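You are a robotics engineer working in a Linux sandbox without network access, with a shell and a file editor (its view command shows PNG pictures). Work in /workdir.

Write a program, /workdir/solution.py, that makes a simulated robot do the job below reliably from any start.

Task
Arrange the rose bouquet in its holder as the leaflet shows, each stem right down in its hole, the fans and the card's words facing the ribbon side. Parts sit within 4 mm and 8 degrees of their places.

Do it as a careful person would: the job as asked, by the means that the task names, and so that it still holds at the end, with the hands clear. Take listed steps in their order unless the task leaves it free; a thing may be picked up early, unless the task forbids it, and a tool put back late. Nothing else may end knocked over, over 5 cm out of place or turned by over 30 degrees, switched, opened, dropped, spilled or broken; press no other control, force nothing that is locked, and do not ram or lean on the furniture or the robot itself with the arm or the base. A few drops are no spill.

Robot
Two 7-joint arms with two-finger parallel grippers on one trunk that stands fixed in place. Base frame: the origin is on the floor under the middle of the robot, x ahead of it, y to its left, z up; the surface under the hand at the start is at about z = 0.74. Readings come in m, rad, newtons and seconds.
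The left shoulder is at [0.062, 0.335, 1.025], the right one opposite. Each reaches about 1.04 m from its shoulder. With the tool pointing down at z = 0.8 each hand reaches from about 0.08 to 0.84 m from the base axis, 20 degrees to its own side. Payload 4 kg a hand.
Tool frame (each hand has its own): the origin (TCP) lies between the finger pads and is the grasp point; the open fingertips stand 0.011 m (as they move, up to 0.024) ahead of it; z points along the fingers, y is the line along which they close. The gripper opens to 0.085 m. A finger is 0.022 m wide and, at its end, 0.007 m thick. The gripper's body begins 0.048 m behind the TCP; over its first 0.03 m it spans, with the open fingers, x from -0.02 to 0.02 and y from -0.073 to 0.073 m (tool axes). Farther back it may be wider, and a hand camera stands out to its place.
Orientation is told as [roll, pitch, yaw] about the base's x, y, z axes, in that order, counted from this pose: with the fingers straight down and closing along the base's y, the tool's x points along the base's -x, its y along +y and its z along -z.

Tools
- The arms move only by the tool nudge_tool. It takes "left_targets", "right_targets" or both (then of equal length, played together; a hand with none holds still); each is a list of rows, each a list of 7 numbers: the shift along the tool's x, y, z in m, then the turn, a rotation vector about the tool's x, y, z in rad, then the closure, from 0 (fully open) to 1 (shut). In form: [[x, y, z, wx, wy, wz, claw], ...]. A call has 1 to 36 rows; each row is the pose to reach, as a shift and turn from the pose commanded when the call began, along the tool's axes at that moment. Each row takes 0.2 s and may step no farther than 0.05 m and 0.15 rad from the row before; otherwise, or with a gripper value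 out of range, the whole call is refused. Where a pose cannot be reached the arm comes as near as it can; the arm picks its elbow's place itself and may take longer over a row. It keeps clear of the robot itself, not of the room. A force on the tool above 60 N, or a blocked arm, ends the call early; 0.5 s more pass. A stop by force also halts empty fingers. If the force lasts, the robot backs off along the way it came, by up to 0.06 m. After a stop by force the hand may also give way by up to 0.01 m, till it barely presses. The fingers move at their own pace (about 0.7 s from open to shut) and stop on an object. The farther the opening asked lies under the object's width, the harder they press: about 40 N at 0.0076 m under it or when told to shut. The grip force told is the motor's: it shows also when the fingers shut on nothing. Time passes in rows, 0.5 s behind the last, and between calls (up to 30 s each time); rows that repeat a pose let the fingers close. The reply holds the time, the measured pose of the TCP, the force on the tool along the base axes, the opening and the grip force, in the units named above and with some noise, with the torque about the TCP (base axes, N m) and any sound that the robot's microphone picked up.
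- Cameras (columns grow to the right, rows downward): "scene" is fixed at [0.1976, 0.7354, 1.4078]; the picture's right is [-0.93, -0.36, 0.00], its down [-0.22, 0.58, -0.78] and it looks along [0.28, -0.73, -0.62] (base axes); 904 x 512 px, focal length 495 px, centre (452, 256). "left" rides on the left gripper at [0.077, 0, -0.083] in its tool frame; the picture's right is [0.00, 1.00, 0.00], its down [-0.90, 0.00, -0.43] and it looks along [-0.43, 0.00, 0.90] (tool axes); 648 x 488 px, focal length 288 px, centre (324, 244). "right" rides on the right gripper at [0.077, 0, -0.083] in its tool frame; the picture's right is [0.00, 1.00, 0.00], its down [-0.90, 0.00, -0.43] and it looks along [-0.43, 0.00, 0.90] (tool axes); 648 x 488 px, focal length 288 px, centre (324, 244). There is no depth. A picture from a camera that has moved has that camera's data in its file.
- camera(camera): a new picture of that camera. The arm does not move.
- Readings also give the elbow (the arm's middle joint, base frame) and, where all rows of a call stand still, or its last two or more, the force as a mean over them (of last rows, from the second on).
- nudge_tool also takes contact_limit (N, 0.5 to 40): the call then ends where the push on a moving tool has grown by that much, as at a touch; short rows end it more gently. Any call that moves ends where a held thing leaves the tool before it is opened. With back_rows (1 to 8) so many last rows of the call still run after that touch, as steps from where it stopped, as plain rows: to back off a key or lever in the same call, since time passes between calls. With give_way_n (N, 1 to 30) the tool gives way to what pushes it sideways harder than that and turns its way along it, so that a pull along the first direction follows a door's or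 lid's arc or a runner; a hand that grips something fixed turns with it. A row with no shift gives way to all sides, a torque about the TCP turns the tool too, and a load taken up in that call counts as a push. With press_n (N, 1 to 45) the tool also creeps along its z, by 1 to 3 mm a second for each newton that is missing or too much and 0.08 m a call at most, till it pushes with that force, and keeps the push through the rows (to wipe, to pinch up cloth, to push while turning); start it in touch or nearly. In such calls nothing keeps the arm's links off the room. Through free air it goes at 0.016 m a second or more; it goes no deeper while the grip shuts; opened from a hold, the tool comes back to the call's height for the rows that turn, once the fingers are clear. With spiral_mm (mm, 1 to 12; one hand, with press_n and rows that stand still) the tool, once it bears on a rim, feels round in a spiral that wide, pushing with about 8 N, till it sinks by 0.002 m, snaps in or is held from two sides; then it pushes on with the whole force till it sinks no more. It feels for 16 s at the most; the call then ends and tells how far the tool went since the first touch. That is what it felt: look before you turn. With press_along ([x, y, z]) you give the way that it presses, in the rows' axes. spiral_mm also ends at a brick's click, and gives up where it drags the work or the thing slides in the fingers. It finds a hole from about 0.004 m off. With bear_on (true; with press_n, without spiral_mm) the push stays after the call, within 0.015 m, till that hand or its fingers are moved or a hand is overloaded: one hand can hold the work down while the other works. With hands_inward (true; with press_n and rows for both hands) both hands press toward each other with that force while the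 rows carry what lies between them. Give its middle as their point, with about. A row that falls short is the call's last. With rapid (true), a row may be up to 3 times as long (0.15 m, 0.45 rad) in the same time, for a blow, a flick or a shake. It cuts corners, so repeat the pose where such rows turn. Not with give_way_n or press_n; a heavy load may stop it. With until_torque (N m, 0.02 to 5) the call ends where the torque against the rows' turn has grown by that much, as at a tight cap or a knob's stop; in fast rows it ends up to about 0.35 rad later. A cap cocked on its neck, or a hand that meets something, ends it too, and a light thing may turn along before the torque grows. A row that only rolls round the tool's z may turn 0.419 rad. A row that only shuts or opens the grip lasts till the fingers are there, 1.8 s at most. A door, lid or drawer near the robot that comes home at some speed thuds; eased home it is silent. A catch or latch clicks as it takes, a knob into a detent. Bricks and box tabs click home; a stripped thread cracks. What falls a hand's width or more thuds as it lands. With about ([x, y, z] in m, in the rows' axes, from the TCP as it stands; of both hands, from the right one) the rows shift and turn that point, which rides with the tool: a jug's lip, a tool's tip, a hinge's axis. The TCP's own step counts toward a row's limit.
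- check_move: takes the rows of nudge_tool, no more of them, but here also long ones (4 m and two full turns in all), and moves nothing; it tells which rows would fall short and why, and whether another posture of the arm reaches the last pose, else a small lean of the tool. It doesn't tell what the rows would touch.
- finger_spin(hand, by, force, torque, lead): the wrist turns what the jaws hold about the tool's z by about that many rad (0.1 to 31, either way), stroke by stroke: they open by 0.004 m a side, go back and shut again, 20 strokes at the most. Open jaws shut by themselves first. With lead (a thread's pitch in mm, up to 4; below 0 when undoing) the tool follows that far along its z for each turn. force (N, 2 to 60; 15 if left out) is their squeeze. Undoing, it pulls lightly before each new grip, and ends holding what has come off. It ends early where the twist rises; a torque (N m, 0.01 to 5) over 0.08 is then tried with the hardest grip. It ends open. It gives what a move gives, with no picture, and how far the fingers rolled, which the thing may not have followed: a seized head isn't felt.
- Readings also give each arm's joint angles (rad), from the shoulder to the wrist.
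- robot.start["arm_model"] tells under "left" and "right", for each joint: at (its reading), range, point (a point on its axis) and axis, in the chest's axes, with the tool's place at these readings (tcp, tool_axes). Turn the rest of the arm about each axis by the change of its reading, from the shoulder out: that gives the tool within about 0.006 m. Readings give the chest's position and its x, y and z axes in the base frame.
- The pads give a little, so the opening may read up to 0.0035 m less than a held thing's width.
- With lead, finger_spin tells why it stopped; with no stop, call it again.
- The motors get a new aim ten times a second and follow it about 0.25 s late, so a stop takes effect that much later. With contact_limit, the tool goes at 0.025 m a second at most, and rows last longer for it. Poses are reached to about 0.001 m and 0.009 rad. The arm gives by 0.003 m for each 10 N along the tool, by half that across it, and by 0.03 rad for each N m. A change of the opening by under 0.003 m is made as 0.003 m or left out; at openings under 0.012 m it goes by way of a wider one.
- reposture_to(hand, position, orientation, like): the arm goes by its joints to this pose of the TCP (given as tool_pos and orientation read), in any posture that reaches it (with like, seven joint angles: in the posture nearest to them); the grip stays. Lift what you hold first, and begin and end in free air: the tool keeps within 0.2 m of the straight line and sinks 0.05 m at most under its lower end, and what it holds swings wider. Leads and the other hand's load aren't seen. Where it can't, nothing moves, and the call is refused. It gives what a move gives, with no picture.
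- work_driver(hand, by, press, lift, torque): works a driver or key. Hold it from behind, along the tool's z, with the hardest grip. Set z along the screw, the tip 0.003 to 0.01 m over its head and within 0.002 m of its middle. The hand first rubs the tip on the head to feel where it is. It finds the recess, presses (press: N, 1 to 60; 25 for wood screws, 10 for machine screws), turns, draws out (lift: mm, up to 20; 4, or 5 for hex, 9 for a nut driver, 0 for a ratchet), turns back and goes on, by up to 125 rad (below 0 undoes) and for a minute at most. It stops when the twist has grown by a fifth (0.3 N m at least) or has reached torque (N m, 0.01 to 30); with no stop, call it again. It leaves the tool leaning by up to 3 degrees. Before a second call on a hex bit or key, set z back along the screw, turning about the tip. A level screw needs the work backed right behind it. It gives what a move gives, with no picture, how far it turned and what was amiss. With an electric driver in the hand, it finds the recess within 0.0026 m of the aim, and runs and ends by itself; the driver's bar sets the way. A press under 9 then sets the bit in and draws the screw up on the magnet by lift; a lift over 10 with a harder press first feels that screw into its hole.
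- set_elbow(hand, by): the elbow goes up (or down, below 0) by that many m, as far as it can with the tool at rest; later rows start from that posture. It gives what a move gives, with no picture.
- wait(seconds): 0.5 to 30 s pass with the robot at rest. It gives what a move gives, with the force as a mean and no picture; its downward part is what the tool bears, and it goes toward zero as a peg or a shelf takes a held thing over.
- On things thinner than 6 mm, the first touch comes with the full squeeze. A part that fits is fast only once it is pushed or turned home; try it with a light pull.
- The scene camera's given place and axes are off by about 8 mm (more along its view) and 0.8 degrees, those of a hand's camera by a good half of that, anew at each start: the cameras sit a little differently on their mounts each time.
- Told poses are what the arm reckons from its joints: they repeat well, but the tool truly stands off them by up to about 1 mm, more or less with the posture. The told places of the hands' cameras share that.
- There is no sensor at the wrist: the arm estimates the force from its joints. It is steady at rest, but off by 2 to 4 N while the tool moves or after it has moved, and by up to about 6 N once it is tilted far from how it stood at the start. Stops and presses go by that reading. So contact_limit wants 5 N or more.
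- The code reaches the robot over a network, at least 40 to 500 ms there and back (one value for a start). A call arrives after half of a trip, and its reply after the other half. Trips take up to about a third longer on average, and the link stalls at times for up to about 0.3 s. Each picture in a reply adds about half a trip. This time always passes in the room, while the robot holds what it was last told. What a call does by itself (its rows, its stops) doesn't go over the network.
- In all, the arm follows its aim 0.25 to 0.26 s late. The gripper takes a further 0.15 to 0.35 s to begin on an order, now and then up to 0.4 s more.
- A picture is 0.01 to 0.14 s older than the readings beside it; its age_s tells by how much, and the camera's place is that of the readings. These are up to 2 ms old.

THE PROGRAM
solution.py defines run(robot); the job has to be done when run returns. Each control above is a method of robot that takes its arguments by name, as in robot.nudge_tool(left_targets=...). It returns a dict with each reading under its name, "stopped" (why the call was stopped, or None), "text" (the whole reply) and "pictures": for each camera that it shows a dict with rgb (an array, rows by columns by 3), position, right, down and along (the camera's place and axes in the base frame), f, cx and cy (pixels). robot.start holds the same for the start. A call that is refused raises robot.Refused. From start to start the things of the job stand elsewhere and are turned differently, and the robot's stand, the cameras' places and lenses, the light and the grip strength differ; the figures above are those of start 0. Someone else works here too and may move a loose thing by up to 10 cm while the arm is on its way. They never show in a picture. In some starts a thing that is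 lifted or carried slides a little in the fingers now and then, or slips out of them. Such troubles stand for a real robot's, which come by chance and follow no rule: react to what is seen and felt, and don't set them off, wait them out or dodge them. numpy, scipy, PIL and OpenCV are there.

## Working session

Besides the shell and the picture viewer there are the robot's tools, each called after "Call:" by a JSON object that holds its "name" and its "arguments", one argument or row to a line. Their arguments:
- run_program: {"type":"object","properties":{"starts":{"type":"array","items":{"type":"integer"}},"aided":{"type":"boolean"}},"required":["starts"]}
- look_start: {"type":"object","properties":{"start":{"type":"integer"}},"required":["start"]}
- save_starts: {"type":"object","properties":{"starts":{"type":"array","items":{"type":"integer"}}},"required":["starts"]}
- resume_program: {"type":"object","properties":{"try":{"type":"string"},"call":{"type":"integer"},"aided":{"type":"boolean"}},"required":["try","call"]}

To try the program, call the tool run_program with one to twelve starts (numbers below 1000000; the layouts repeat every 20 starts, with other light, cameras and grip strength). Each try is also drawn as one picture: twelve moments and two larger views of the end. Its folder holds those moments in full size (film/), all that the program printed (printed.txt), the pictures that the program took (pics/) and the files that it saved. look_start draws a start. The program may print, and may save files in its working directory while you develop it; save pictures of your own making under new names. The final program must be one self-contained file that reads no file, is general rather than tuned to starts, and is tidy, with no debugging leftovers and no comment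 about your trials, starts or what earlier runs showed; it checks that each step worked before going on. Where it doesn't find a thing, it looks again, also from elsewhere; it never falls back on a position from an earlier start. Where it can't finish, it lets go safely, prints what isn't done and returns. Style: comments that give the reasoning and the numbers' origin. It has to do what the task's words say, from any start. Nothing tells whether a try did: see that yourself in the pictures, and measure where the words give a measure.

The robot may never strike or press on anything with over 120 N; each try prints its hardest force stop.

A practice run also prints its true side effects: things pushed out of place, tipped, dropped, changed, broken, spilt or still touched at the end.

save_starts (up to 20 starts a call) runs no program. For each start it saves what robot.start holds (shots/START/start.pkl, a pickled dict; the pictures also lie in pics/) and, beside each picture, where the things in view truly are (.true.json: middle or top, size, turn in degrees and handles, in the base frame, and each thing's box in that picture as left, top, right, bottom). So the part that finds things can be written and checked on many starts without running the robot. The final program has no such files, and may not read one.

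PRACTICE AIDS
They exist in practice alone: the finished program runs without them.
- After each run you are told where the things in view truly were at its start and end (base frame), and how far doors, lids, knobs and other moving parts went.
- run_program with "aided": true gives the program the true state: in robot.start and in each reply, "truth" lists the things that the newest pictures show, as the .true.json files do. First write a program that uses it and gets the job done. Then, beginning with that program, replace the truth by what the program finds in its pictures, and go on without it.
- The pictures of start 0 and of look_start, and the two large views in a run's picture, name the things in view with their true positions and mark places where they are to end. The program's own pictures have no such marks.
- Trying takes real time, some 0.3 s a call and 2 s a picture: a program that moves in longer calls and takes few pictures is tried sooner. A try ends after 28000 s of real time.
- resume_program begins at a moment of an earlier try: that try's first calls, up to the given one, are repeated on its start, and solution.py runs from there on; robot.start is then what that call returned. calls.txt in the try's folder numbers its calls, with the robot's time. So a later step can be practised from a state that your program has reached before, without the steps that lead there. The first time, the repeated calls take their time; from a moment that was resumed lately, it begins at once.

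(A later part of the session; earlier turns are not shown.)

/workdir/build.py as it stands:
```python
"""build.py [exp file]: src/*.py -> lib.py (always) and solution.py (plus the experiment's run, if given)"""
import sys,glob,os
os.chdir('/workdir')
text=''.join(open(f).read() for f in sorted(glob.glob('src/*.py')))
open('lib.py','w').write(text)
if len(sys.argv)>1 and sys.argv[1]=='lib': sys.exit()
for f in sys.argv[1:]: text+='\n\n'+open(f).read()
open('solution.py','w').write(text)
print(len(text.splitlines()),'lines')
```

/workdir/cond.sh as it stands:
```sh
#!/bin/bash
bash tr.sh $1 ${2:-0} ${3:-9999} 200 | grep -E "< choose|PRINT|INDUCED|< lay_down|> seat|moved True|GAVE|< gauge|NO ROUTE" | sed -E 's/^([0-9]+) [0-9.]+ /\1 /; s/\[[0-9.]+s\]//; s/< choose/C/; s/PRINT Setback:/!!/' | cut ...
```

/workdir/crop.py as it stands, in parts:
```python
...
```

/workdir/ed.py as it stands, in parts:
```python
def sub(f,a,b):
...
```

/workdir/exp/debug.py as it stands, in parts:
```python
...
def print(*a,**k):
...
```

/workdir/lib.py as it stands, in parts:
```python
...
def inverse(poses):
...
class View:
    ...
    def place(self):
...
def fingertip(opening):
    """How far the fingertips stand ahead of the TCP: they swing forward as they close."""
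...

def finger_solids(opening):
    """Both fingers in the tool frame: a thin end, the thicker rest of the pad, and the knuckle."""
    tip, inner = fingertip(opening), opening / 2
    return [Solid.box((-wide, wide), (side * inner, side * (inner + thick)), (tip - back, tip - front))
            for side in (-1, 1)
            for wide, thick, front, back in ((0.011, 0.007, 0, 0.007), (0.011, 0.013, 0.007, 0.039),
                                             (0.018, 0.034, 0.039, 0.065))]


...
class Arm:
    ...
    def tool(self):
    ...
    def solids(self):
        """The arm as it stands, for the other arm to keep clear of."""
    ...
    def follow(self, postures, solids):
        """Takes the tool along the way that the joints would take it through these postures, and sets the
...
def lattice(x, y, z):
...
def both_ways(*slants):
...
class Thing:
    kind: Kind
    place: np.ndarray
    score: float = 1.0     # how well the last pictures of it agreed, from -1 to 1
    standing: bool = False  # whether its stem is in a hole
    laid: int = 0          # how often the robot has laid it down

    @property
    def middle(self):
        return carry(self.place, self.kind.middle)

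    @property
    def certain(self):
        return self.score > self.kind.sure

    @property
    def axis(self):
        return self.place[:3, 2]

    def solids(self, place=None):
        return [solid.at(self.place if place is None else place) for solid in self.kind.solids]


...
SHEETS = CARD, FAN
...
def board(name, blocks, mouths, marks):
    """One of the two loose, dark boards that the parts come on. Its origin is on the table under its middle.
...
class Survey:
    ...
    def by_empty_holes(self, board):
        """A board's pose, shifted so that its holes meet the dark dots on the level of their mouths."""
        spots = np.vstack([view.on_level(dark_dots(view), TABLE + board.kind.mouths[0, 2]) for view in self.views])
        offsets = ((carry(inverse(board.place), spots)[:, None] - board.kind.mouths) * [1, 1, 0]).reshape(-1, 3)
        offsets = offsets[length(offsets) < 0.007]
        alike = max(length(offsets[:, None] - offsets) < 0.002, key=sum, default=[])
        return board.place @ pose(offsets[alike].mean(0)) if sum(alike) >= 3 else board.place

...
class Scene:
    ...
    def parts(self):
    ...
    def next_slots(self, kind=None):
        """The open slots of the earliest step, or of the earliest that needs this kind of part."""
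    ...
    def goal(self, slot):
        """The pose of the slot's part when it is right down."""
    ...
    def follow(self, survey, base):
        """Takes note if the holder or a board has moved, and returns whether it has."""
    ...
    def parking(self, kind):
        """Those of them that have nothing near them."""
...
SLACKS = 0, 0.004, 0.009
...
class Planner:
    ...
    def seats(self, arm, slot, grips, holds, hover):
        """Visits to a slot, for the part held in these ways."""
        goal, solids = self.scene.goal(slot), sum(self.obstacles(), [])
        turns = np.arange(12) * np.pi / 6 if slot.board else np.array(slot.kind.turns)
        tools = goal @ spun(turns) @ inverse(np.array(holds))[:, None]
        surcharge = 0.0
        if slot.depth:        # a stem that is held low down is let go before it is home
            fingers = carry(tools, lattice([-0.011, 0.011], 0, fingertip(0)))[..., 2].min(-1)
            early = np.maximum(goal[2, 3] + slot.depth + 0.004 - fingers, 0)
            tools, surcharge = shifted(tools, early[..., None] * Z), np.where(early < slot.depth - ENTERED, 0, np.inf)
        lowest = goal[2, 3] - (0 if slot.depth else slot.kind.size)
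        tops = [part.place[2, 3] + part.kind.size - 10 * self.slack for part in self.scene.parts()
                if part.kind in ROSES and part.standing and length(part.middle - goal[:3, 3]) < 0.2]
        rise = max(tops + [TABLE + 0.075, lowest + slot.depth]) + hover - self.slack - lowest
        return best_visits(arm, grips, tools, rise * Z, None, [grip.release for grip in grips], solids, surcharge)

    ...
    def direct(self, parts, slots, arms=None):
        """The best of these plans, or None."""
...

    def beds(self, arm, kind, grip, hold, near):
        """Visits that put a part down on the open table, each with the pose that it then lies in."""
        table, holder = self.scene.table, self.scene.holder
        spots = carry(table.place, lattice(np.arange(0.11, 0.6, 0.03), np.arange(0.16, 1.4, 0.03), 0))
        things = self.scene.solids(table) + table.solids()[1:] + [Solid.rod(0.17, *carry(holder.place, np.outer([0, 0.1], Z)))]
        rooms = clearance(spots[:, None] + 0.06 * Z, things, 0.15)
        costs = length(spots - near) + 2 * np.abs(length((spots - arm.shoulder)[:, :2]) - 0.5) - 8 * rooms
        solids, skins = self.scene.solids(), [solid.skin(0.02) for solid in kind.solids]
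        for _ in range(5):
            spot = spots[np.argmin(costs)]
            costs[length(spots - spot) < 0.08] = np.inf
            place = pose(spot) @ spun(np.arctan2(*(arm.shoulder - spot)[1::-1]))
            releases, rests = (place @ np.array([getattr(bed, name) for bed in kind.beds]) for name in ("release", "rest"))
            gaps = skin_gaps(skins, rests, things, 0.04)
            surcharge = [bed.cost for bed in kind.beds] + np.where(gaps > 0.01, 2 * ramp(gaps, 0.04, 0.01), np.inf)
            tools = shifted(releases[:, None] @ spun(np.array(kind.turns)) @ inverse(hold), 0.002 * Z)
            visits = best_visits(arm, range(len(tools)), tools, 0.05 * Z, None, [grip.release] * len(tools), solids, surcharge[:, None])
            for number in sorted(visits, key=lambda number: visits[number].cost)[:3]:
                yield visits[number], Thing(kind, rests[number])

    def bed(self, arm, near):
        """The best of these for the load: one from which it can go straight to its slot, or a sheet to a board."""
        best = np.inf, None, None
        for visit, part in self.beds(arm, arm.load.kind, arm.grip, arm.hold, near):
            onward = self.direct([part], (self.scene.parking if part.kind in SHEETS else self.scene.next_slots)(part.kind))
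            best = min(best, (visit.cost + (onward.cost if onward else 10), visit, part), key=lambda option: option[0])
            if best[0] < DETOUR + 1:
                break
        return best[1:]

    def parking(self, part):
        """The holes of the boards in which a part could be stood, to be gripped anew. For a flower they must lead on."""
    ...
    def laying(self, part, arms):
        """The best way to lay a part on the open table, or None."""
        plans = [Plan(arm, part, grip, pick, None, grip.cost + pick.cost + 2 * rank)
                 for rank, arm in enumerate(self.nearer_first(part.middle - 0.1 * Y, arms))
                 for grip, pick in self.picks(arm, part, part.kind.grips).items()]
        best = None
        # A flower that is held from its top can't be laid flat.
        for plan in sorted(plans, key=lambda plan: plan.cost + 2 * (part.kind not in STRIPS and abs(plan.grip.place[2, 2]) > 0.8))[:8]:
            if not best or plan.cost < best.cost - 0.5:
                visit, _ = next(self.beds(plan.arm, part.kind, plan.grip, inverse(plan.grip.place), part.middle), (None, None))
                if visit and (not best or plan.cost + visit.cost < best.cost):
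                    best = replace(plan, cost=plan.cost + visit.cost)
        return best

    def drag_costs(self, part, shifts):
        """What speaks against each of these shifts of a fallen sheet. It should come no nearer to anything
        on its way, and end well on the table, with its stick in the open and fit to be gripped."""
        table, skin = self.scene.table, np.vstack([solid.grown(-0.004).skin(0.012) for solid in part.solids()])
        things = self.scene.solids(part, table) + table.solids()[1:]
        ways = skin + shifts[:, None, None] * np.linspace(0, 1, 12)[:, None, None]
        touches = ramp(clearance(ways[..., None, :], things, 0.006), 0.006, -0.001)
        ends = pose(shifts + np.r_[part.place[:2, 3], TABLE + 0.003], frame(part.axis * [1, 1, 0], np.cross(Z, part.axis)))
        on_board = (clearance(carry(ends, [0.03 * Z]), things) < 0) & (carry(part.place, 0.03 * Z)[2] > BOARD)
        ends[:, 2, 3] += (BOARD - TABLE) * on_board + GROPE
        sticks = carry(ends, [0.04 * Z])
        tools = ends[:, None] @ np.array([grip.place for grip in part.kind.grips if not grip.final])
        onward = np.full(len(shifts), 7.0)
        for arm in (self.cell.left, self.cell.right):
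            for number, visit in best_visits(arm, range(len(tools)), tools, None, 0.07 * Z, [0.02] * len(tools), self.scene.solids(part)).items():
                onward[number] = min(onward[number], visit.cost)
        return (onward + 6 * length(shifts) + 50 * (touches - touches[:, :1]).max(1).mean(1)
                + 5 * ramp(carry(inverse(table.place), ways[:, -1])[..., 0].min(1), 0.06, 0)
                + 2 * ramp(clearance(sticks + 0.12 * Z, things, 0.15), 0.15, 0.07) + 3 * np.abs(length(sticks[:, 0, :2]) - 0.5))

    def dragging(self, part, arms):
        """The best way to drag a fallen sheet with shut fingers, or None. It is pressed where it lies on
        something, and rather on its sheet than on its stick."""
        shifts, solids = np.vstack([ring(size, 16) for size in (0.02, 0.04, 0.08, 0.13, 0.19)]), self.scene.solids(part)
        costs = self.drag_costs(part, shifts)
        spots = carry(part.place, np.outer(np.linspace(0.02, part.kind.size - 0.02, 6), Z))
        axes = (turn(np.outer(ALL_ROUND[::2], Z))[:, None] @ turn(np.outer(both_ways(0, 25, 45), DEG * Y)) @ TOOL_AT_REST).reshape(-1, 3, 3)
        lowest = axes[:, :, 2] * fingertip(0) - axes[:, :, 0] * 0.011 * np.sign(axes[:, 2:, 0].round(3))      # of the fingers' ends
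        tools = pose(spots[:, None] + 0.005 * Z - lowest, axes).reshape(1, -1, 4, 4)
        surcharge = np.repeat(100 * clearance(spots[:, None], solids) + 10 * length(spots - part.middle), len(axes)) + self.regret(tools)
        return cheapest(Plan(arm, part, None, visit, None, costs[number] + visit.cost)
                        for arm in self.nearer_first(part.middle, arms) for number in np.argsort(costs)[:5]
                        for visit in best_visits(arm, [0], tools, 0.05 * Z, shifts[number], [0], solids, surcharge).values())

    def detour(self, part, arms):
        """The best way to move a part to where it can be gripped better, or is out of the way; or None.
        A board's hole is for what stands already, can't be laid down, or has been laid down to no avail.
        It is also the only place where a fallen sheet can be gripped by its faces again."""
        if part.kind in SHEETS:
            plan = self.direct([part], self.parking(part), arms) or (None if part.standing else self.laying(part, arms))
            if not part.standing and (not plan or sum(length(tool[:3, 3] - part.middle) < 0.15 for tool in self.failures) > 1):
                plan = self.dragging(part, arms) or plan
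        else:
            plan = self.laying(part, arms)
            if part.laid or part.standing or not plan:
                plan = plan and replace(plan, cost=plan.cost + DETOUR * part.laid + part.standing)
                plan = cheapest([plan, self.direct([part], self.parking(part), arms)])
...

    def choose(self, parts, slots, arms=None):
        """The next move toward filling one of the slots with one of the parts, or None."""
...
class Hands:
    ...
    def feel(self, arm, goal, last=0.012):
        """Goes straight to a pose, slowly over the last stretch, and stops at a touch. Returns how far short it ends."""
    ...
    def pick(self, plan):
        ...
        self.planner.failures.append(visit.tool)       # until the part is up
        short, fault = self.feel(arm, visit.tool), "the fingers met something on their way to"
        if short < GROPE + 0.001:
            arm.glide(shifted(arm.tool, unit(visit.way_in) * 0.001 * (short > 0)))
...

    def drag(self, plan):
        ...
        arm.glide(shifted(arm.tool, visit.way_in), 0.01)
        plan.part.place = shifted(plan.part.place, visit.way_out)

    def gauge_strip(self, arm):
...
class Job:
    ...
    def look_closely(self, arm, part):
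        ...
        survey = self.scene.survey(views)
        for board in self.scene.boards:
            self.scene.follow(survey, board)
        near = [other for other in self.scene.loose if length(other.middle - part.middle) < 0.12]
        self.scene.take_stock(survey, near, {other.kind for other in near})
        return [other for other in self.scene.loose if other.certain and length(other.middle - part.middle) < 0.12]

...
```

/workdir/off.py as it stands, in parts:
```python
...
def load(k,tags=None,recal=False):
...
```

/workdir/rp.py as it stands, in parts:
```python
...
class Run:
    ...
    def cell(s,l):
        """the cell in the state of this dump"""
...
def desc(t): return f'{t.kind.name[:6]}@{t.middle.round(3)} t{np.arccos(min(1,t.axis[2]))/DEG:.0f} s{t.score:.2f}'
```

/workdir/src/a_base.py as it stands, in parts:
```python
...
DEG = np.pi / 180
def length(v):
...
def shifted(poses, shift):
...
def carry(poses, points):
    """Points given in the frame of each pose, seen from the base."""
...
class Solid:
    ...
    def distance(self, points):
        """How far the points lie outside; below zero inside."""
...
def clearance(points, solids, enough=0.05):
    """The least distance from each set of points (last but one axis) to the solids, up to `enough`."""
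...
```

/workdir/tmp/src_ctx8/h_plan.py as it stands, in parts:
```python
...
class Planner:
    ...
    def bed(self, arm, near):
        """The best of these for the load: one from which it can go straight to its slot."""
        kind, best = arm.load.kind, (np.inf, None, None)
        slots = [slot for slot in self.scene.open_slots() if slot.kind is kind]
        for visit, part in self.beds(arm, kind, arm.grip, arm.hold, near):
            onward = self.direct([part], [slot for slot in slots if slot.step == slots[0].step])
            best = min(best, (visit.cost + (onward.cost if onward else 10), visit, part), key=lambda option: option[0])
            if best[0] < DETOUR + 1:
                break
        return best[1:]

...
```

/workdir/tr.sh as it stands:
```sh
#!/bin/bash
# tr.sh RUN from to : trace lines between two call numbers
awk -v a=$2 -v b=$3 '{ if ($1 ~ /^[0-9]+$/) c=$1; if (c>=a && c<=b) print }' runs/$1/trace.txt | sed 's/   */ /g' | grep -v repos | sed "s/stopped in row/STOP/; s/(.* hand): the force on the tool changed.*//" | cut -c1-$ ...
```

```bash
cd /workdir && bash tr.sh 027_start142 575 660 190 | head -50; for r in "027_start142 383" "027_start141 910" "027_start145 1452"; do set -- $r; bash tr.sh $1 $(($2-14)) $(($2+1)) 190 | grep -E "moved|look_closely|inspect|survey_table" | head -6; echo; done
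```

```text
 588 921.9 < moved rack moved False 0.15 pics [579, 582, 585, 588] [0.0s]
 588 921.9 < moved fans' stand moved False 0.68 pics [579, 582, 585, 588] [0.0s]
 588 921.9 > take_stock pics [579, 582, 585, 588]
 588 921.9 < take_stock 17 loose
 fan@[0.692 0.193 0.746] t91 s0.93 [0.2s]
 588 921.9 > choose 1
 588 921.9 < choose left fan@[0.692 0.193 0.746] t91 s0.93 DRAG [0.0739 0.0306 0. ] cost 5.1 -> LAY [6.2s]
 588 921.9 > drag fan [0.733 0.1717 0.7772] [ 0.366 0.2113 -0.9063]
 589 930.3 l nudge [0.6829 0.1707 0.9082] F [ 1.1 -1.1 0.2] w0.0 g23 
 593 936.2 < still_there True 0.25 fan@[0.692 0.193 0.746] t91 s0.93 [0.1s]
 594 939.7 l nudge 6.0 [0.7327 0.1712 0.782 ] F [ 1.7 -1.3 2.8] w0.0 g22 
 595 942.2 l nudge 6.0 [0.7329 0.1711 0.7729] F [ 1. -1.3 3.8] w0.0 g23 STOP 9 
 597 947.8 > look_closely left fan@[0.766 0.224 0.746] t91 s0.00
 609 960.6 < moved rack moved False 0.02 pics [600, 603, 606, 609] [0.0s]
 609 960.6 < moved fans' stand moved False 0.58 pics [600, 603, 606, 609] [0.1s]
 609 960.6 > take_stock pics [600, 603, 606, 609]
 609 960.6 < take_stock 17 loose
 fan@[0.747 0.215 0.745] t92 s0.93 [0.1s]
 609 960.6 > choose 2
 609 960.6 < choose left fan@[0.747 0.215 0.745] t92 s0.93 slant 0 w0.0047 cost 4.2 -> LAY [3.5s]
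 609 960.6 > pick fan [0.6885 0.2421 0.7671]
 610 966.5 l nudge [0.7135 0.1912 0.9 ] F [ 1.3 -1.6 1.5] w16.0 g0 
 616 973.5 < still_there True 0.71 fan@[0.747 0.215 0.745] t92 s0.93 [0.1s]
 617 976.9 l nudge 6.0 [0.69 0.2418 0.7787] F [ 2.4 -3.2 2. ] w16.0 g0 
 618 979.1 l nudge 6.0 [0.6886 0.2422 0.7672] F [ 1.8 -2.1 2.8] w16.0 g0 
 620 981.8 l nudge [0.6881 0.2422 0.7676] F [ 2.1 -2.7 1.1] w0.0 g23 
 621 982.9 l wait [0.6881 0.2422 0.7675] F [ 1.9 -2.5 1. ] w0.0 g22 
 622 984.0 l wait [0.6881 0.2422 0.7676] F [ 1.8 -2.5 1.1] w0.0 g22 
 623 985.1 l wait [0.6881 0.2422 0.7676] F [ 2.1 -2.4 1.1] w0.0 g23 
 624 986.2 l wait [0.6881 0.2422 0.7676] F [ 2.1 -2.4 1. ] w0.0 g23 
 625 987.9 l nudge [0.6881 0.2422 0.7676] F [ 2.2 -2.5 0.8] w16.0 g0 
 626 990.1 ! SETBACK pick the fingers shut to 0 mm on the fan
 626 990.1 PRINT Setback: the fingers shut to 0 mm on the fan
 626 990.1 > look_closely left fan@[0.747 0.215 0.745] t92 s0.00
 641 1005.6 < moved rack moved False 0.00 pics [629, 632, 635, 641] [0.0s]
 641 1005.6 < moved fans' stand moved False 0.60 pics [629, 632, 635, 641] [0.0s]
 641 1005.6 > take_stock pics [629, 632, 635, 641]
 641 1005.6 < take_stock 17 loose
 NEW fan@[0.82 0.184 0.744] t90 s0.90 [4.2s]
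 641 1005.6 > choose 2
 641 1005.6 < choose left fan@[0.82 0.184 0.744] t90 s0.90 slant 180 w0.0047 cost 4.9 -> LAY [3.6s]
 641 1005.6 > pick fan [0.7491 0.2155 0.7673]
 646 1020.4 < still_there True 0.86 fan@[0.82 0.184 0.744] t90 s0.90 [0.1s]
 647 1023.9 l nudge 6.0 [0.7457 0.2167 0.7791] F [-0.4 -1.7 1.7] w16.0 g0 
 648 1026.2 l nudge 6.0 [0.7483 0.2154 0.7672] F [ 0.8 -2.6 2.5] w16.0 g0 
 650 1028.8 l nudge [0.7484 0.2154 0.7675] F [ 1.2 -1.2 2.6] w4.4 g24 
 651 1032.4 > lay_down 
 651 1032.4 ! SETBACK lay_down no place to lay the fan down
 651 1032.4 PRINT Setback: no place to lay the fan down
 651 1032.4 > lay_down 
 371 509.8 > look_closely left fan@[0.685 0.381 0.753] t95 s0.00 err[74.6 28.6 -0.4] tt97
 383 524.2 < moved rack moved False 0.02 pics [374, 377, 380, 383] [0.0s]
 383 524.2 < moved fans' stand moved True 0.48 0.68 [5.434 4.271] pics [374, 377, 380, 383] [0.2s]
 383 524.2 > inspect left

 910 1606.5 < moved rack moved False 0.60 pics [898, 901, 904, 910] [0.0s]
 910 1606.5 < moved fans' stand moved True 0.31 0.54 [ 5.1568 -13.6573] pics [898, 901, 904, 910] [0.1s]

1452 2327.7 < moved rack moved False 0.40 pics [1440, 1443, 1446, 1452] [0.2s]
1452 2327.7 < moved fans' stand moved True -0.03 0.46 [-88.5816 21.0372] pics [1440, 1443, 1446, 1452] [0.1s]
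```

```bash
cd /workdir && cp -r src tmp/src_ctx12a && cat > tmp/e1.py <<'EOF'
import sys; sys.path.insert(0,'/workdir')
from ed import *
# C: boards
sub('j','''        for board in self.scene.boards:
            self.scene.follow(survey, board)
''','''        for board in self.scene.boards:
            if board.solids()[-1].distance(target) < 0.15:      # from farther off too little of it shows
                self.scene.follow(survey, board)
''')
sub('e','offsets = offsets[length(offsets) < 0.007]','offsets = offsets[length(offsets) < 0.015]')
# B: slanted presses, ending within easy reach
sub('h','both_ways(0, 25, 45), DEG * Y','both_ways(25, 45), DEG * Y')
sub('h','+ 3 * np.abs(length(sticks[:, 0, :2]) - 0.5))','+ 6 * np.abs(length(sticks[:, 0, :2]) - 0.5))')
# A: each move that has led nowhere lets the hand come closer to things before the next drag
sub('h','''            if not part.standing and (not plan or sum(length(tool[:3, 3] - part.middle) < 0.15 for tool in self.failures) > 1):
                plan = self.dragging(part, arms) or plan
''','''            misses = sum(length(tool[:3, 3] - part.middle) < 0.15 for tool in self.failures)
            # If it has been moved before to no avail, tighter grips are tried before it is dragged.
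            if not part.standing and (misses > 1 or not plan and self.slack >= SLACKS[min(part.laid, 2)]):
                plan = self.dragging(part, arms) or plan
''')
sub('i','''        plan.part.place = shifted(plan.part.place, visit.way_out)
''','''        plan.part.place, plan.part.laid = shifted(plan.part.place, visit.way_out), plan.part.laid + 1
''')
sub('d','# how often the robot has laid it down','# how often the robot has put it aside')
# D: more spots, and for a sheet toward the hole that it is to be stood in
sub('h','''        for _ in range(5):
            spot = spots[np.argmin(costs)]''','''        for _ in range(12):
            spot = spots[np.argmin(costs)]''')
sub('h','''        best = np.inf, None, None
        for visit, part in self.beds(arm, arm.load.kind, arm.grip, arm.hold, near):
            onward = self.direct([part], (self.scene.parking if part.kind in SHEETS else self.scene.next_slots)(part.kind))
''','''        kind, best = arm.load.kind, (np.inf, None, None)
        slots = self.scene.parking(kind) if kind in SHEETS else self.scene.next_slots(kind)
        if arm.load.laid and slots:        # the last bed was no use: this one is nearer to where it has to go
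            near = min((self.scene.goal(slot)[:3, 3] for slot in slots), key=lambda goal: length(goal - near))
        for visit, part in itertools.islice(self.beds(arm, kind, arm.grip, arm.hold, near), 18):
            onward = self.direct([part], slots)
''')
# E: down to the ground beside a stick that lies on it
sub('i','''        short, fault = self.feel(arm, visit.tool), "the fingers met something on their way to"
''','''        # A stick that lies on the ground is caught only by fingers that touch the ground.
        gap = clearance(carry(visit.tool, FINGER_ENDS)[None], self.scene.solids(part))[0]
        deeper = max(gap + 0.002, 0) if part.kind in SHEETS and not part.standing and gap < 0.005 else 0
        short, fault = self.feel(arm, shifted(visit.tool, -deeper * Z)), "the fingers met something on their way to"
''')
sub('h','fingers = carry(tools, lattice([-0.011, 0.011], 0, fingertip(0)))[..., 2].min(-1)','fingers = carry(tools, FINGER_ENDS)[..., 2].min(-1)')
sub('c','''def finger_solids(opening):''','''FINGER_ENDS = np.array([[-0.011, 0, fingertip(0)], [0.011, 0, fingertip(0)]])     # the corners of the shut fingers


def finger_solids(opening):''')
EOF
python3 tmp/e1.py && python3 build.py lib && grep -n "def clearance" -A16 src/a_base.py && python3 tmp/ch.py "(('027_start142',588),('027_start142',609),('027_start141',910),('026_start131',0),)" 2>&1 | tail -12
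```

```text
151:def clearance(points, solids, enough=0.05):
152-    """The least distance from each set of points (last but one axis) to the solids, up to `enough`."""
153-    least = np.full(points.shape[:-2], float(enough))
154-    low, high = points.min(-2), points.max(-2)
155-    middle, radius = (low + high) / 2, length(high - low) / 2
156-    for solid in solids:
157-        near = solid.distance(middle) - radius < least
158-        if near.any():
159-            least[near] = np.minimum(least[near], solid.distance(points[near]).min(-1))
160-    return least
027_start142 588 ['low st@[0.351 0.248 0.791] t0 s0.94[0.351 0.248 0.791]']
    ('left', 'low strip', 0, array([0.351, 0.248, 0.799]), array([ 0., -0., -1.]), array([0.  , 0.  , 0.07]), np.float64(0.5)) 0.6s
    ('left', None, None, array([0.351, 0.248, 0.843]), array([-0.37,  0.21, -0.91]), array([-0.073,  0.176,  0.   ]), np.float64(12.9)) 5.4s
Traceback (most recent call last):
  File "/workdir/tmp/ch.py", line 13, in <module>
    q=parts[0]; ims+=crops(V,carry(q.place,0.07*Z),160,1,4,[q,Thing(q.kind,shifted(q.place,p.pick.way_out))] if p else [q],most=4)
                     ~~~~~^^^^^^^^^^^^^^^^^^^^^^^^^^^^^^^^^^^^^^^^^^^^^^^^^^^^^^^^^^^^^^^^^^^^^^^^^^^^^^^^^^^^^^^^^^^^^^^^^^^^^^^^
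  File "/workdir/crop.py", line 10, in crops
    return ims+[ims[0]*0]*(-len(ims)%n)
                ~~~^^^
IndexError: list index out of range
```

```bash
cd /workdir && cat > tmp/ch2.py <<'EOF'
import sys; sys.path.insert(0,'/workdir')
from crop import *
for name,call in eval(sys.argv[1]):
    r=Run(name); ls=[l for l in r.all('choose') if l['call']<=call][-1]; c=r.cell(ls); sc=c.scene
    P=Planner(c); parts=[sc.loose[i] for i in ls['parts']]; parts=[p for p in parts if not p.standing] or parts
    slots=sc.next_slots(parts[0].kind); P.failures=ls['failures']
    print(name,call,[desc(p)+' laid %d'%p.laid for p in parts])
    t0=time.time(); p=P.choose(parts,slots)
    print('   ',p and (p.arm.side,p.slot and p.slot.name,p.grip and round(np.arctan2(-p.grip.place[0,2]-p.grip.place[1,2],-p.grip.place[2,2])/DEG),p.pick.tool[:3,3].round(3),p.pick.tool[:3,2].round(2),p.pick.way_out.round(3),round(p.cost,1)),'%.1fs'%(time.time()-t0),flush=True)
    if p and p.grip:
        print('    gap',clearance(carry(p.pick.tool, FINGER_ENDS)[None], sc.solids(p.part))[0])
        if not p.slot:
            sc.loose.remove(p.part); a=p.arm; a.load,a.grip,a.hold=p.part,p.grip,inverse(p.grip.place)
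            t0=time.time(); v,q=P.bed(a,p.part.middle); print('    bed',v and (desc(q),round(v.cost,1)),'%.1fs'%(time.time()-t0))
EOF
python3 tmp/ch2.py "(('027_start142',588),('027_start142',609),('027_start142',641),('027_start141',910),('027_start145',1452),('027_start145',1800))" 2>&1 | tail -30; bash cond.sh 027_start145 1000 2000 120 | grep LAY | head
```

```text
027_start142 588 ['fan@[0.721 0.178 0.746] t91 s0.93 laid 0']
    ('left', None, None, array([0.733, 0.172, 0.777]), array([ 0.21, -0.37, -0.91]), array([0.08, 0.  , 0.  ]), np.float64(5.9)) 5.4s
027_start142 609 ['fan@[0.777 0.201 0.744] t92 s0.93 laid 0', 'fan@[0.488 0.566 0.743] t90 s1.00 laid 1']
    ('left', None, 85, array([0.688, 0.242, 0.767]), array([-0.11,  0.04, -0.99]), array([0.  , 0.  , 0.07]), np.float64(4.2)) 2.6s
    gap 0.0015532142849594144
    bed ('fan@[0.724 0.524 0.743] t90 s1.00', np.float64(0.7)) 3.0s
027_start142 641 ['fan@[0.488 0.566 0.743] t90 s1.00 laid 1', 'fan@[0.85  0.171 0.744] t90 s0.90 laid 0']
    ('left', None, 110, array([0.749, 0.215, 0.767]), array([ 0.32, -0.14, -0.94]), array([0.  , 0.  , 0.07]), np.float64(4.9)) 2.5s
    gap 0.00047429737484222523
    bed ('fan@[0.689 0.612 0.743] t90 s1.00', np.float64(1.0)) 1.2s
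027_start141 910 ['fan@[ 0.593 -0.405  0.808] t68 s0.89 laid 0']
    ('right', None, None, array([ 0.64 , -0.349,  0.81 ]), array([-0.  , -0.42, -0.91]), array([ 0.074, -0.031,  0.   ]), np.float64(12.0)) 5.9s
027_start145 1452 ['fan@[0.323 0.678 0.744] t90 s0.91 laid 2']
    ('left', None, 85, array([0.419, 0.656, 0.766]), array([ 0.08, -0.01, -1.  ]), array([0.  , 0.  , 0.07]), np.float64(9.4)) 1.2s
    gap 0.0005412542166984696
    bed ('fan@[0.323 0.677 0.743] t90 s1.00', np.float64(0.0)) 10.1s
027_start145 1800 ['fan@[0.299 0.64  0.767] t74 s0.75 laid 0']
    ('left', None, None, array([0.354, 0.694, 0.777]), array([-0.  , -0.42, -0.91]), array([0.12, 0.05, 0.  ]), np.float64(7.2)) 6.7s
1013 C left fan@[0.696 0.627 0.743] t90 s1.00 err[-1.2 2.6 -1. ] tt91 slant 0 w0.0047 cost 19.3 -> LAY 
1025 C left fan@[0.696 0.627 0.744] t90 s0.90 err[ 0.5 3.2 -0.1] tt91 slant 0 w0.0047 cost 19.1 -> LAY 
1045 C left fan@[0.696 0.657 0.743] t90 s1.00 err[ 0.1 3.5 -1. ] tt91 slant 0 w0.0047 cost 22.0 -> LAY 
1060 C left fan@[0.697 0.657 0.744] t91 s0.90 err[-0. 2.4 0.4] tt91 slant 0 w0.0047 cost 21.3 -> LAY 
1080 C left fan@[0.696 0.627 0.743] t90 s1.00 err[ 0.8 2.6 -1. ] tt91 slant 0 w0.0047 cost 24.3 -> LAY 
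1095 C left fan@[0.696 0.627 0.744] t90 s0.90 err[0.4 2.9 0. ] tt91 slant 0 w0.0047 cost 24.1 -> LAY 
1115 C left fan@[0.696 0.657 0.743] t90 s1.00 err[-0.9 1.5 -1. ] tt91 slant 0 w0.0047 cost 27.0 -> LAY 
1130 C left fan@[0.696 0.658 0.744] t90 s0.90 err[0.7 2.7 0.4] tt91 slant 0 w0.0047 cost 26.4 -> LAY 
1150 C left fan@[0.696 0.627 0.743] t90 s1.00 err[-0.2 2.6 -1. ] tt91 slant 0 w0.0047 cost 29.3 -> LAY 
1165 C left fan@[0.696 0.627 0.744] t90 s0.90 err[ 0.1 3.2 -0.2] tt91 slant 0 w0.0047 cost 29.0 -> LAY 
```

```bash
cd /workdir && cat > tmp/e2.py <<'EOF'
import sys; sys.path.insert(0,'/workdir')
from ed import *
sub('h','''    def beds(self, arm, kind, grip, hold, near):
        """Visits that put a part down on the open table, each with the pose that it then lies in."""
        table, holder = self.scene.table, self.scene.holder
''','''    def beds(self, arm, part, grip, hold, near):
        """Visits that put a part down on the open table, each with the pose that it then lies in."""
        kind, table, holder = part.kind, self.scene.table, self.scene.holder
''')
sub('h','costs = length(spots - near) + 2 * np.abs(','costs = (1 + 2 * part.laid) * length(spots - near) + 2 * np.abs(')
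sub('h','self.beds(arm, kind, arm.grip, arm.hold, near), 18)','self.beds(arm, arm.load, arm.grip, arm.hold, near), 18)')
sub('h','self.beds(plan.arm, part.kind, plan.grip,','self.beds(plan.arm, part, plan.grip,')
EOF
python3 tmp/e2.py && python3 build.py lib && python3 tmp/ch2.py "(('027_start142',641),('027_start145',1452),('027_start145',1045))" 2>&1 | tail -30; grep -n "beds(" *.py tmp/*.py exp/*.py | grep -v "^lib\|^solution" | head
```

```text
027_start142 641 ['fan@[0.488 0.566 0.743] t90 s1.00 laid 1', 'fan@[0.85  0.171 0.744] t90 s0.90 laid 0']
    ('left', None, 110, array([0.749, 0.215, 0.767]), array([ 0.32, -0.14, -0.94]), array([0.  , 0.  , 0.07]), np.float64(4.9)) 2.6s
    gap 0.00047429737484222523
    bed ('fan@[0.689 0.612 0.743] t90 s1.00', np.float64(1.0)) 1.2s
027_start145 1452 ['fan@[0.323 0.678 0.744] t90 s0.91 laid 2']
    ('left', None, 85, array([0.419, 0.656, 0.766]), array([ 0.08, -0.01, -1.  ]), array([0.  , 0.  , 0.07]), np.float64(8.9)) 1.4s
    gap 0.0005412542166984696
    bed ('fan@[0.323 0.649 0.743] t90 s1.00', np.float64(0.0)) 8.1s
027_start145 1045 ['fan@[0.695 0.624 0.743] t90 s1.00 laid 7']
    ('left', None, 68, array([0.698, 0.714, 0.767]), array([ 0.02,  0.37, -0.93]), array([0.  , 0.  , 0.07]), np.float64(22.7)) 3.5s
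    gap -1.3877787807814457e-17
    bed ('fan@[0.691 0.474 0.743] t90 s1.00', np.float64(2.0)) 1.1s
tmp/e1.py:31:        for visit, part in self.beds(arm, arm.load.kind, arm.grip, arm.hold, near):
tmp/e1.py:37:        for visit, part in itertools.islice(self.beds(arm, kind, arm.grip, arm.hold, near), 18):
tmp/e2.py:3:sub('h','''    def beds(self, arm, kind, grip, hold, near):
tmp/e2.py:6:''','''    def beds(self, arm, part, grip, hold, near):
tmp/e2.py:11:sub('h','self.beds(arm, kind, arm.grip, arm.hold, near), 18)','self.beds(arm, arm.load, arm.grip, arm.hold, near), 18)')
tmp/e2.py:12:sub('h','self.beds(plan.arm, part.kind, plan.grip,','self.beds(plan.arm, part, plan.grip,')
tmp/pk.py:13:            print('      bed',sl(g),[round(v.cost,1) for v,_ in itertools.islice(P.beds(arm,part.kind,g,inverse(g.place),part.middle),3)])
```

```bash
cd /workdir && python3 build.py exp/debug.py && cp -r src tmp/src_b028 && cat ends.py
```

```text
2702 lines
"""ends.py RUN... : the last four pictures of each run -> tmp/a.png"""
import sys,glob,cv2,numpy as np
rows=[]
for run in sys.argv[1:]:
    fs=[f for f in glob.glob(f'/workdir/runs/{run}/pics/*.png')]; fs.sort(key=lambda f:int(f.split('/')[-1].split('_')[0]))
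    ims=[cv2.resize(cv2.imread(f)[0:380,94:554],None,fx=0.85,fy=0.85,interpolation=cv2.INTER_AREA) for f in fs[-4:]]
    cv2.putText(ims[0],run,(3,14),0,0.5,(0,255,255)); rows.append(np.hstack(ims))
cv2.imwrite('/workdir/tmp/a.png',np.vstack(rows))
```

Call:
{"name": "run_program", "arguments": {
  "starts": [157,159,160,162,158,147]
}}

```text
start 157: the program ran to its end; ended at 2662 s after 1456 calls; force stops 0; side effects: none; picture: runs/028_start157/film.png
truly, at the start (base frame, m): bouquet holder middle [0.507, 0.062, 0.775], turned -86.0 degrees; low foam strip middle [0.388, 0.337, 0.77], turned -91.0 degrees; medium foam strip middle [0.462, 0.336, 0.78], turned -91.0 degrees; tall foam strip middle [0.536, 0.334, 0.79], turned -91.0 degrees; short rose middle [0.35, -0.074, 0.756], turned -139.0 degrees; short rose middle [0.396, -0.231, 0.802], turned -90.0 degrees; short rose middle [0.396, -0.308, 0.802], turned -90.0 degrees; short rose middle [0.476, -0.153, 0.802], turned -90.0 degrees; short rose middle [0.478, -0.227, 0.802], turned -83.0 degrees; short rose middle [0.517, -0.233, 0.802], turned -178.0 degrees; short rose middle [0.534, -0.11, 0.766], turned 76.0 degrees; short rose middle [0.715, -0.205, 0.779], turned 58.0 degrees; short rose middle [0.541, -0.332, 0.768], turned -100.0 degrees; eucalyptus sprig middle [0.706, -0.087, 0.755], turned 10.0 degrees; eucalyptus sprig middle [0.711, -0.153, 0.769], turned 177.0 degrees; card pick middle [0.626, -0.309, 0.828], turned -90.0 degrees
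truly, at the end (base frame, m): bouquet holder middle [0.507, 0.062, 0.775], turned -86.0 degrees; low foam strip middle [0.449, 0.058, 0.768], turned 94.0 degrees; medium foam strip middle [0.499, 0.061, 0.778], turned 94.0 degrees; tall foam strip middle [0.547, 0.064, 0.788], turned -86.0 degrees; short rose middle [0.445, 0.111, 0.808], turned -19.0 degrees; short rose middle [0.454, 0.005, 0.808], turned -70.0 degrees; short rose middle [0.451, 0.057, 0.808], turned -48.0 degrees; short rose middle [0.498, 0.086, 0.828], turned -58.0 degrees; short rose middle [0.499, 0.034, 0.828], turned -86.0 degrees; short rose middle [0.549, 0.019, 0.848], turned -130.0 degrees; short rose middle [0.545, 0.111, 0.848], turned 88.0 degrees; short rose middle [0.493, 0.138, 0.828], turned 26.0 degrees; short rose middle [0.505, -0.015, 0.828], turned -126.0 degrees; eucalyptus sprig middle [0.55, -0.025, 0.873], turned 94.0 degrees; eucalyptus sprig middle [0.539, 0.152, 0.873], turned 95.0 degrees; card pick middle [0.549, 0.066, 0.874], turned -86.0 degrees
1125: the card is no longer in the right hand
real 1670 cpu 305 pics 291

start 159: the program ran to its end; ended at 2711 s after 1441 calls; force stops 0; side effects: none; picture: runs/028_start159/film.png
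truly, at the start (base frame, m): bouquet holder middle [0.54, 0.024, 0.775], turned -81.0 degrees; low foam strip middle [0.377, 0.253, 0.77], turned 94.0 degrees; medium foam strip middle [0.468, 0.302, 0.78], turned -92.0 degrees; tall foam strip middle [0.542, 0.299, 0.79], turned -92.0 degrees; short rose middle [0.377, -0.119, 0.756], turned -161.0 degrees; short rose middle [0.411, -0.269, 0.802], turned -90.0 degrees; short rose middle [0.436, -0.312, 0.768], turned -10.0 degrees; short rose middle [0.478, -0.15, 0.766], turned 82.0 degrees; short rose middle [0.489, -0.267, 0.802], turned -90.0 degrees; short rose middle [0.488, -0.347, 0.802], turned -92.0 degrees; short rose middle [0.552, -0.165, 0.77], turned 136.0 degrees; short rose middle [0.565, -0.271, 0.802], turned -91.0 degrees; short rose middle [0.565, -0.348, 0.802], turned -90.0 degrees; eucalyptus sprig middle [0.73, -0.146, 0.755], turned -10.0 degrees; eucalyptus sprig middle [0.643, -0.269, 0.827], turned -90.0 degrees; card pick middle [0.637, -0.349, 0.828], turned -91.0 degrees
truly, at the end (base frame, m): bouquet holder middle [0.54, 0.024, 0.775], turned -81.0 degrees; low foam strip middle [0.482, 0.014, 0.768], turned 99.0 degrees; medium foam strip middle [0.532, 0.022, 0.778], turned -81.0 degrees; tall foam strip middle [0.58, 0.029, 0.788], turned -81.0 degrees; short rose middle [0.476, 0.067, 0.808], turned -6.0 degrees; short rose middle [0.492, -0.038, 0.808], turned -54.0 degrees; short rose middle [0.529, 0.047, 0.828], turned -70.0 degrees; short rose middle [0.537, -0.003, 0.828], turned -159.0 degrees; short rose middle [0.483, 0.016, 0.808], turned -27.0 degrees; short rose middle [0.521, 0.1, 0.828], turned -56.0 degrees; short rose middle [0.574, 0.076, 0.848],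 turned 93.0 degrees; short rose middle [0.588, -0.015, 0.848], turned -80.0 degrees; short rose middle [0.543, -0.057, 0.828], turned -70.0 degrees; eucalyptus sprig middle [0.568, 0.116, 0.873], turned -1.0 degrees; eucalyptus sprig middle [0.591, -0.063, 0.873], turned -15.0 degrees; card pick middle [0.582, 0.031, 0.874], turned -81.0 degrees
786: the white rose in hole 2 of the middle row did not go down
1019: the fingers met something on their way to the eucalyptus sprig
1142: the part in the rack did not go down
real 1660 cpu 315 pics 274

start 160: the program ran to its end; ended at 2361 s after 1309 calls; force stops 0; side effects: none; picture: runs/028_start160/film.png
truly, at the start (base frame, m): bouquet holder middle [0.446, 0.008, 0.775], turned 178.0 degrees; low foam strip middle [0.357, 0.318, 0.77], turned 93.0 degrees; medium foam strip middle [0.433, 0.273, 0.78], turned -92.0 degrees; tall foam strip middle [0.507, 0.271, 0.79], turned -92.0 degrees; short rose middle [0.348, -0.2, 0.802], turned -90.0 degrees; short rose middle [0.35, -0.28, 0.802], turned -90.0 degrees; short rose middle [0.35, -0.358, 0.802], turned -90.0 degrees; short rose middle [0.491, -0.09, 0.794], turned -10.0 degrees; short rose middle [0.427, -0.28, 0.802], turned -90.0 degrees; short rose middle [0.438, -0.402, 0.763], turned 116.0 degrees; short rose middle [0.509, -0.15, 0.756], turned -45.0 degrees; short rose middle [0.503, -0.278, 0.802], turned -90.0 degrees; short rose middle [0.545, -0.334, 0.786], turned 94.0 degrees; eucalyptus sprig middle [0.589, -0.175, 0.766], turned 55.0 degrees; eucalyptus sprig middle [0.582, -0.276, 0.827], turned -92.0 degrees; card pick middle [0.576, -0.36, 0.828], turned -90.0 degrees
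truly, at the end (base frame, m): bouquet holder middle [0.446, 0.008, 0.775], turned 178.0 degrees; low foam strip middle [0.449, 0.064, 0.768], turned 178.0 degrees; medium foam strip middle [0.447, 0.015, 0.778], turned -2.0 degrees; tall foam strip middle [0.446, -0.033, 0.788], turned -2.0 degrees; short rose middle [0.396, 0.067, 0.808], turned -68.0 degrees; short rose middle [0.502, 0.061, 0.808], turned -59.0 degrees; short rose middle [0.472, 0.015, 0.828], turned -18.0 degrees; short rose middle [0.421, 0.015, 0.828], turned 125.0 degrees; short rose middle [0.45, 0.065, 0.808], turned -73.0 degrees; short rose middle [0.524, 0.013, 0.828], turned -131.0 degrees; short rose middle [0.49, -0.035, 0.848], turned -65.0 degrees; short rose middle [0.371, 0.019, 0.828], turned -58.0 degrees; short rose middle [0.401, -0.03, 0.848], turned 46.0 degrees; eucalyptus sprig middle [0.538, -0.033, 0.873], turned -111.0 degrees; eucalyptus sprig middle [0.358, -0.027, 0.873], turned -56.0 degrees; card pick middle [0.445, -0.031, 0.874], turned 178.0 degrees
real 1386 cpu 228 pics 250

start 162: the program ran to its end; ended at 2541 s after 1399 calls; force stops 0; side effects: none; picture: runs/028_start162/film.png
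truly, at the start (base frame, m): bouquet holder middle [0.459, -0.029, 0.775], turned 116.0 degrees; low foam strip middle [0.351, 0.248, 0.77], turned -87.0 degrees; medium foam strip middle [0.425, 0.252, 0.78], turned -87.0 degrees; tall foam strip middle [0.499, 0.256, 0.79], turned -87.0 degrees; short rose middle [0.318, -0.223, 0.768], turned -177.0 degrees; short rose middle [0.35, -0.33, 0.802], turned -90.0 degrees; short rose middle [0.35, -0.408, 0.802], turned -90.0 degrees; short rose middle [0.425, -0.206, 0.756], turned -132.0 degrees; short rose middle [0.423, -0.33, 0.802], turned -90.0 degrees; short rose middle [0.423, -0.408, 0.802], turned -90.0 degrees; short rose middle [0.492, -0.163, 0.756], turned -83.0 degrees; short rose middle [0.503, -0.331, 0.802], turned -90.0 degrees; short rose middle [0.531, -0.507, 0.755], turned -82.0 degrees; eucalyptus sprig middle [0.625, -0.207, 0.755], turned -173.0 degrees; eucalyptus sprig middle [0.596, -0.289, 0.779], turned -58.0 degrees; card pick middle [0.576, -0.408, 0.828], turned -90.0 degrees
truly, at the end (base frame, m): bouquet holder middle [0.459, -0.029, 0.775], turned 116.0 degrees; low foam strip middle [0.509, -0.004, 0.768], turned -64.0 degrees; medium foam strip middle [0.465, -0.025, 0.778], turned -64.0 degrees; tall foam strip middle [0.422, -0.048, 0.788], turned -64.0 degrees; short rose middle [0.485, 0.044, 0.808], turned 11.0 degrees; short rose middle [0.533, -0.051, 0.808], turned -59.0 degrees; short rose middle [0.51, -0.002, 0.808], turned 2.0 degrees; short rose middle [0.453, -0.004, 0.828], turned 31.0 degrees; short rose middle [0.477, -0.047, 0.828], turned -132.0 degrees; short rose middle [0.431, 0.047, 0.828], turned -30.0 degrees; short rose middle [0.404, -0.007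, 0.848], turned 82.0 degrees; short rose middle [0.5, -0.096, 0.828], turned -70.0 degrees; short rose middle [0.444, -0.091, 0.848], turned -51.0 degrees; eucalyptus sprig middle [0.386, 0.032, 0.873], turned 83.0 degrees; eucalyptus sprig middle [0.458, -0.129, 0.873], turned -69.0 degrees; card pick middle [0.42, -0.051, 0.874], turned 116.0 degrees
real 1691 cpu 355 pics 259

start 158: the program ran to its end; ended at 3212 s after 1871 calls; force stops 0; side effects: none; picture: runs/028_start158/film.png
truly, at the start (base frame, m): bouquet holder middle [0.447, -0.082, 0.775], turned -180.0 degrees; low foam strip middle [0.279, 0.297, 0.77], turned -85.0 degrees; medium foam strip middle [0.365, 0.201, 0.78], turned -88.0 degrees; tall foam strip middle [0.439, 0.203, 0.79], turned -88.0 degrees; short rose middle [0.322, -0.233, 0.756], turned 168.0 degrees; short rose middle [0.301, -0.389, 0.802], turned -88.0 degrees; short rose middle [0.304, -0.467, 0.802], turned -88.0 degrees; short rose middle [0.378, -0.254, 0.757], turned 48.0 degrees; short rose middle [0.379, -0.385, 0.802], turned -89.0 degrees; short rose middle [0.368, -0.434, 0.801], turned 167.0 degrees; short rose middle [0.456, -0.308, 0.802], turned -88.0 degrees; short rose middle [0.458, -0.386, 0.802], turned -88.0 degrees; short rose middle [0.575, -0.626, 0.755], turned 97.0 degrees; eucalyptus sprig middle [0.518, -0.219, 0.755], turned 119.0 degrees; eucalyptus sprig middle [0.554, -0.275, 0.763], turned -164.0 degrees; card pick middle [0.534, -0.462, 0.828], turned -88.0 degrees
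truly, at the end (base frame, m): bouquet holder middle [0.447, -0.082, 0.775], turned -180.0 degrees; low foam strip middle [0.446, -0.025, 0.768], turned 1.0 degrees; medium foam strip middle [0.446, -0.074, 0.778], turned 0.0 degrees; tall foam strip middle [0.448, -0.124, 0.788], turned 0.0 degrees; short rose middle [0.393, -0.025, 0.808], turned 55.0 degrees; short rose middle [0.497, -0.026, 0.808], turned -50.0 degrees; short rose middle [0.419, -0.075, 0.828], turned -95.0 degrees; short rose middle [0.473, -0.073, 0.828], turned 8.0 degrees; short rose middle [0.448, -0.024, 0.808], turned -126.0 degrees; short rose middle [0.351, -0.398, 0.763], turned -158.0 degrees; short rose middle [0.369, -0.076, 0.828], turned -49.0 degrees; short rose middle [0.525, -0.075, 0.828], turned -89.0 degrees; short rose middle [0.401, -0.124, 0.848], turned -84.0 degrees; eucalyptus sprig middle [0.518, -0.219, 0.755], turned 119.0 degrees; eucalyptus sprig middle [0.554, -0.275, 0.763], turned -164.0 degrees; card pick middle [0.534, -0.463, 0.828], turned -88.0 degrees
850: no part for the red rose in hole 2 of the back row can be gripped
913: no part for the red rose in hole 2 of the back row can be gripped
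981: no part for the red rose in hole 2 of the back row can be gripped
1044: no part for the red rose in hole 2 of the back row can be gripped
1113: no part for the red rose in hole 2 of the back row can be gripped
1188: no part for the red rose in hole 2 of the back row can be gripped
1282: no part for the red rose in hole 2 of the back row can be gripped
1353: no part for the red rose in hole 2 of the back row can be gripped
1425: no part for the red rose in hole 2 of the back row can be gripped
1491: no part for the red rose in hole 2 of the back row can be gripped
1559: no part for the red rose in hole 2 of the back row can be gripped
1622: no part for the red rose in hole 2 of the back row can be gripped
ABORTED
real 2804 cpu 1160 pics 461

start 147: the program ran to its end; ended at 3219 s after 1617 calls; force stops 0; side effects: none; picture: runs/028_start147/film.png
truly, at the start (base frame, m): bouquet holder middle [0.456, -0.069, 0.775], turned 164.0 degrees; low foam strip middle [0.318, 0.169, 0.77], turned -86.0 degrees; medium foam strip middle [0.412, 0.196, 0.78], turned -92.0 degrees; tall foam strip middle [0.492, 0.289, 0.79], turned 88.0 degrees; short rose middle [0.457, -0.231, 0.766], turned -8.0 degrees; short rose middle [0.389, -0.297, 0.763], turned -104.0 degrees; short rose middle [0.361, -0.413, 0.802], turned -90.0 degrees; short rose middle [0.436, -0.258, 0.802], turned -90.0 degrees; short rose middle [0.438, -0.332, 0.802], turned -90.0 degrees; short rose middle [0.434, -0.412, 0.802], turned -90.0 degrees; short rose middle [0.509, -0.253, 0.802], turned -93.0 degrees; short rose middle [0.543, -0.275, 0.805], turned -69.0 degrees; short rose middle [0.613, -0.4, 0.773], turned -85.0 degrees; eucalyptus sprig middle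 [0.581, -0.212, 0.758], turned -11.0 degrees; eucalyptus sprig middle [0.65, -0.329, 0.765], turned -62.0 degrees; card pick middle [0.587, -0.413, 0.828], turned -89.0 degrees
truly, at the end (base frame, m): bouquet holder middle [0.456, -0.069, 0.775], turned 164.0 degrees; low foam strip middle [0.471, -0.015, 0.768], turned -16.0 degrees; medium foam strip middle [0.457, -0.062, 0.778], turned -16.0 degrees; tall foam strip middle [0.443, -0.109, 0.788], turned -16.0 degrees; short rose middle [0.521, -0.031, 0.808], turned 29.0 degrees; short rose middle [0.421, -0.002, 0.808], turned -38.0 degrees; short rose middle [0.483, -0.07, 0.828], turned 119.0 degrees; short rose middle [0.431, -0.055, 0.828], turned -152.0 degrees; short rose middle [0.472, -0.014, 0.808], turned -41.0 degrees; short rose middle [0.534, -0.082, 0.828], turned -8.0 degrees; short rose middle [0.384, -0.039, 0.828], turned -49.0 degrees; short rose middle [0.398, -0.095, 0.848], turned -171.0 degrees; short rose middle [0.489, -0.121, 0.848], turned 65.0 degrees; eucalyptus sprig middle [0.354, -0.082, 0.873], turned 8.0 degrees; eucalyptus sprig middle [0.533, -0.133, 0.873], turned 39.0 degrees; card pick middle [0.443, -0.111, 0.874], turned 164.0 degrees
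real 2023 cpu 452 pics 300
```

```bash
cd /workdir && python3 ends.py 028_start157 028_start159 028_start160 028_start162 028_start147; bash cond.sh 028_start158 560 1000 170 | head -50
```

```text
 568 1007.5 < gauge_stem tip [-1.2 -0.5 0.8] tilt [ 1.4 -0.1] red r@[ 0.565 -0.354 0.925] t1 s0.00 
 568 1007.5 > seat red rose in hole 1 of the middle row goal [ 0.5234 -0.0735 0.774 ]
 583 1044.1 C right white@[ 0.302 -0.466 0.802] t1 s0.78 slant 0 w0.041 cost 0.6 -> white rose in hole 3 of the middle row 
 609 1083.7 C right white@[ 0.302 -0.466 0.802] t1 s0.80 slant 0 w0.041 cost 0.4 -> white rose in hole 3 of the middle row 
 639 1139.7 < gauge_stem tip [-1.5 -0.4 2.2] tilt [ 0.6 -0. ] white@[ 0.569 -0.361 0.926] t1 s0.00 
 639 1139.7 > seat white rose in hole 3 of the middle row goal [ 0.4192 -0.0736 0.774 ]
 652 1173.2 C right white@[ 0.38 -0.252 0.76 ] t72 s0.84 slant 60 w0.0047 cost 3.5 -> LAY 
 670 1198.7 C right white@[ 0.381 -0.252 0.76 ] t73 s0.91 slant 60 w0.0047 cost 3.9 -> LAY 
 691 1246.5 < lay_down white@[ 0.379 -0.679 0.755] t80 s1.00 
 691 1246.5 C right white@[ 0.379 -0.679 0.755] t80 s1.00 slant -30 w0.041 cost 2.3 -> white rose in hole 2 of the middle row 
 721 1294.9 C right white@[ 0.38 -0.683 0.758] t83 s0.91 slant 40 w0.041 cost 4.7 -> white rose in hole 2 of the middle row 
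 721 1294.9 C right white@[ 0.38 -0.683 0.758] t83 s0.91 slant 40 w0.041 cost 4.7 -> white rose in hole 2 of the middle row 
 749 1379.6 < gauge_stem tip [ 0.1 -1.4 0.1] tilt [-2. 0.6] white@[ 0.58 -0.339 0.936] t42 s0.00 
 749 1379.6 > seat white rose in hole 2 of the middle row goal [ 0.4715 -0.0732 0.774 ]
 768 1418.5 C right red r@[ 0.575 -0.624 0.756] t86 s0.82 slant 90 w0.041 cost 2.6 -> LAY 
 780 1451.4 C right red r@[ 0.577 -0.625 0.757] t82 s0.92 slant 60 w0.041 cost 2.9 -> red rose in hole 4 of the back row 
 807 1492.2 C right red r@[ 0.576 -0.625 0.757] t82 s0.92 slant 60 w0.041 cost 2.6 -> red rose in hole 4 of the back row 
 835 1542.0 < gauge_stem tip [-1.6 -1.9 -0.5] tilt [0.4 2.3] red r@[ 0.522 -0.277 0.897] t59 s0.00 
 835 1542.0 > seat red rose in hole 4 of the back row goal [ 0.4014 -0.1227 0.794 ]
 850 1579.9 C None 
 850 1579.9 !! no part for the red rose in hole 2 of the back row can be gripped
 913 1675.7 C None 
 913 1675.7 !! no part for the red rose in hole 2 of the back row can be gripped
 981 1778.4 C None 
 981 1778.4 !! no part for the red rose in hole 2 of the back row can be gripped
```

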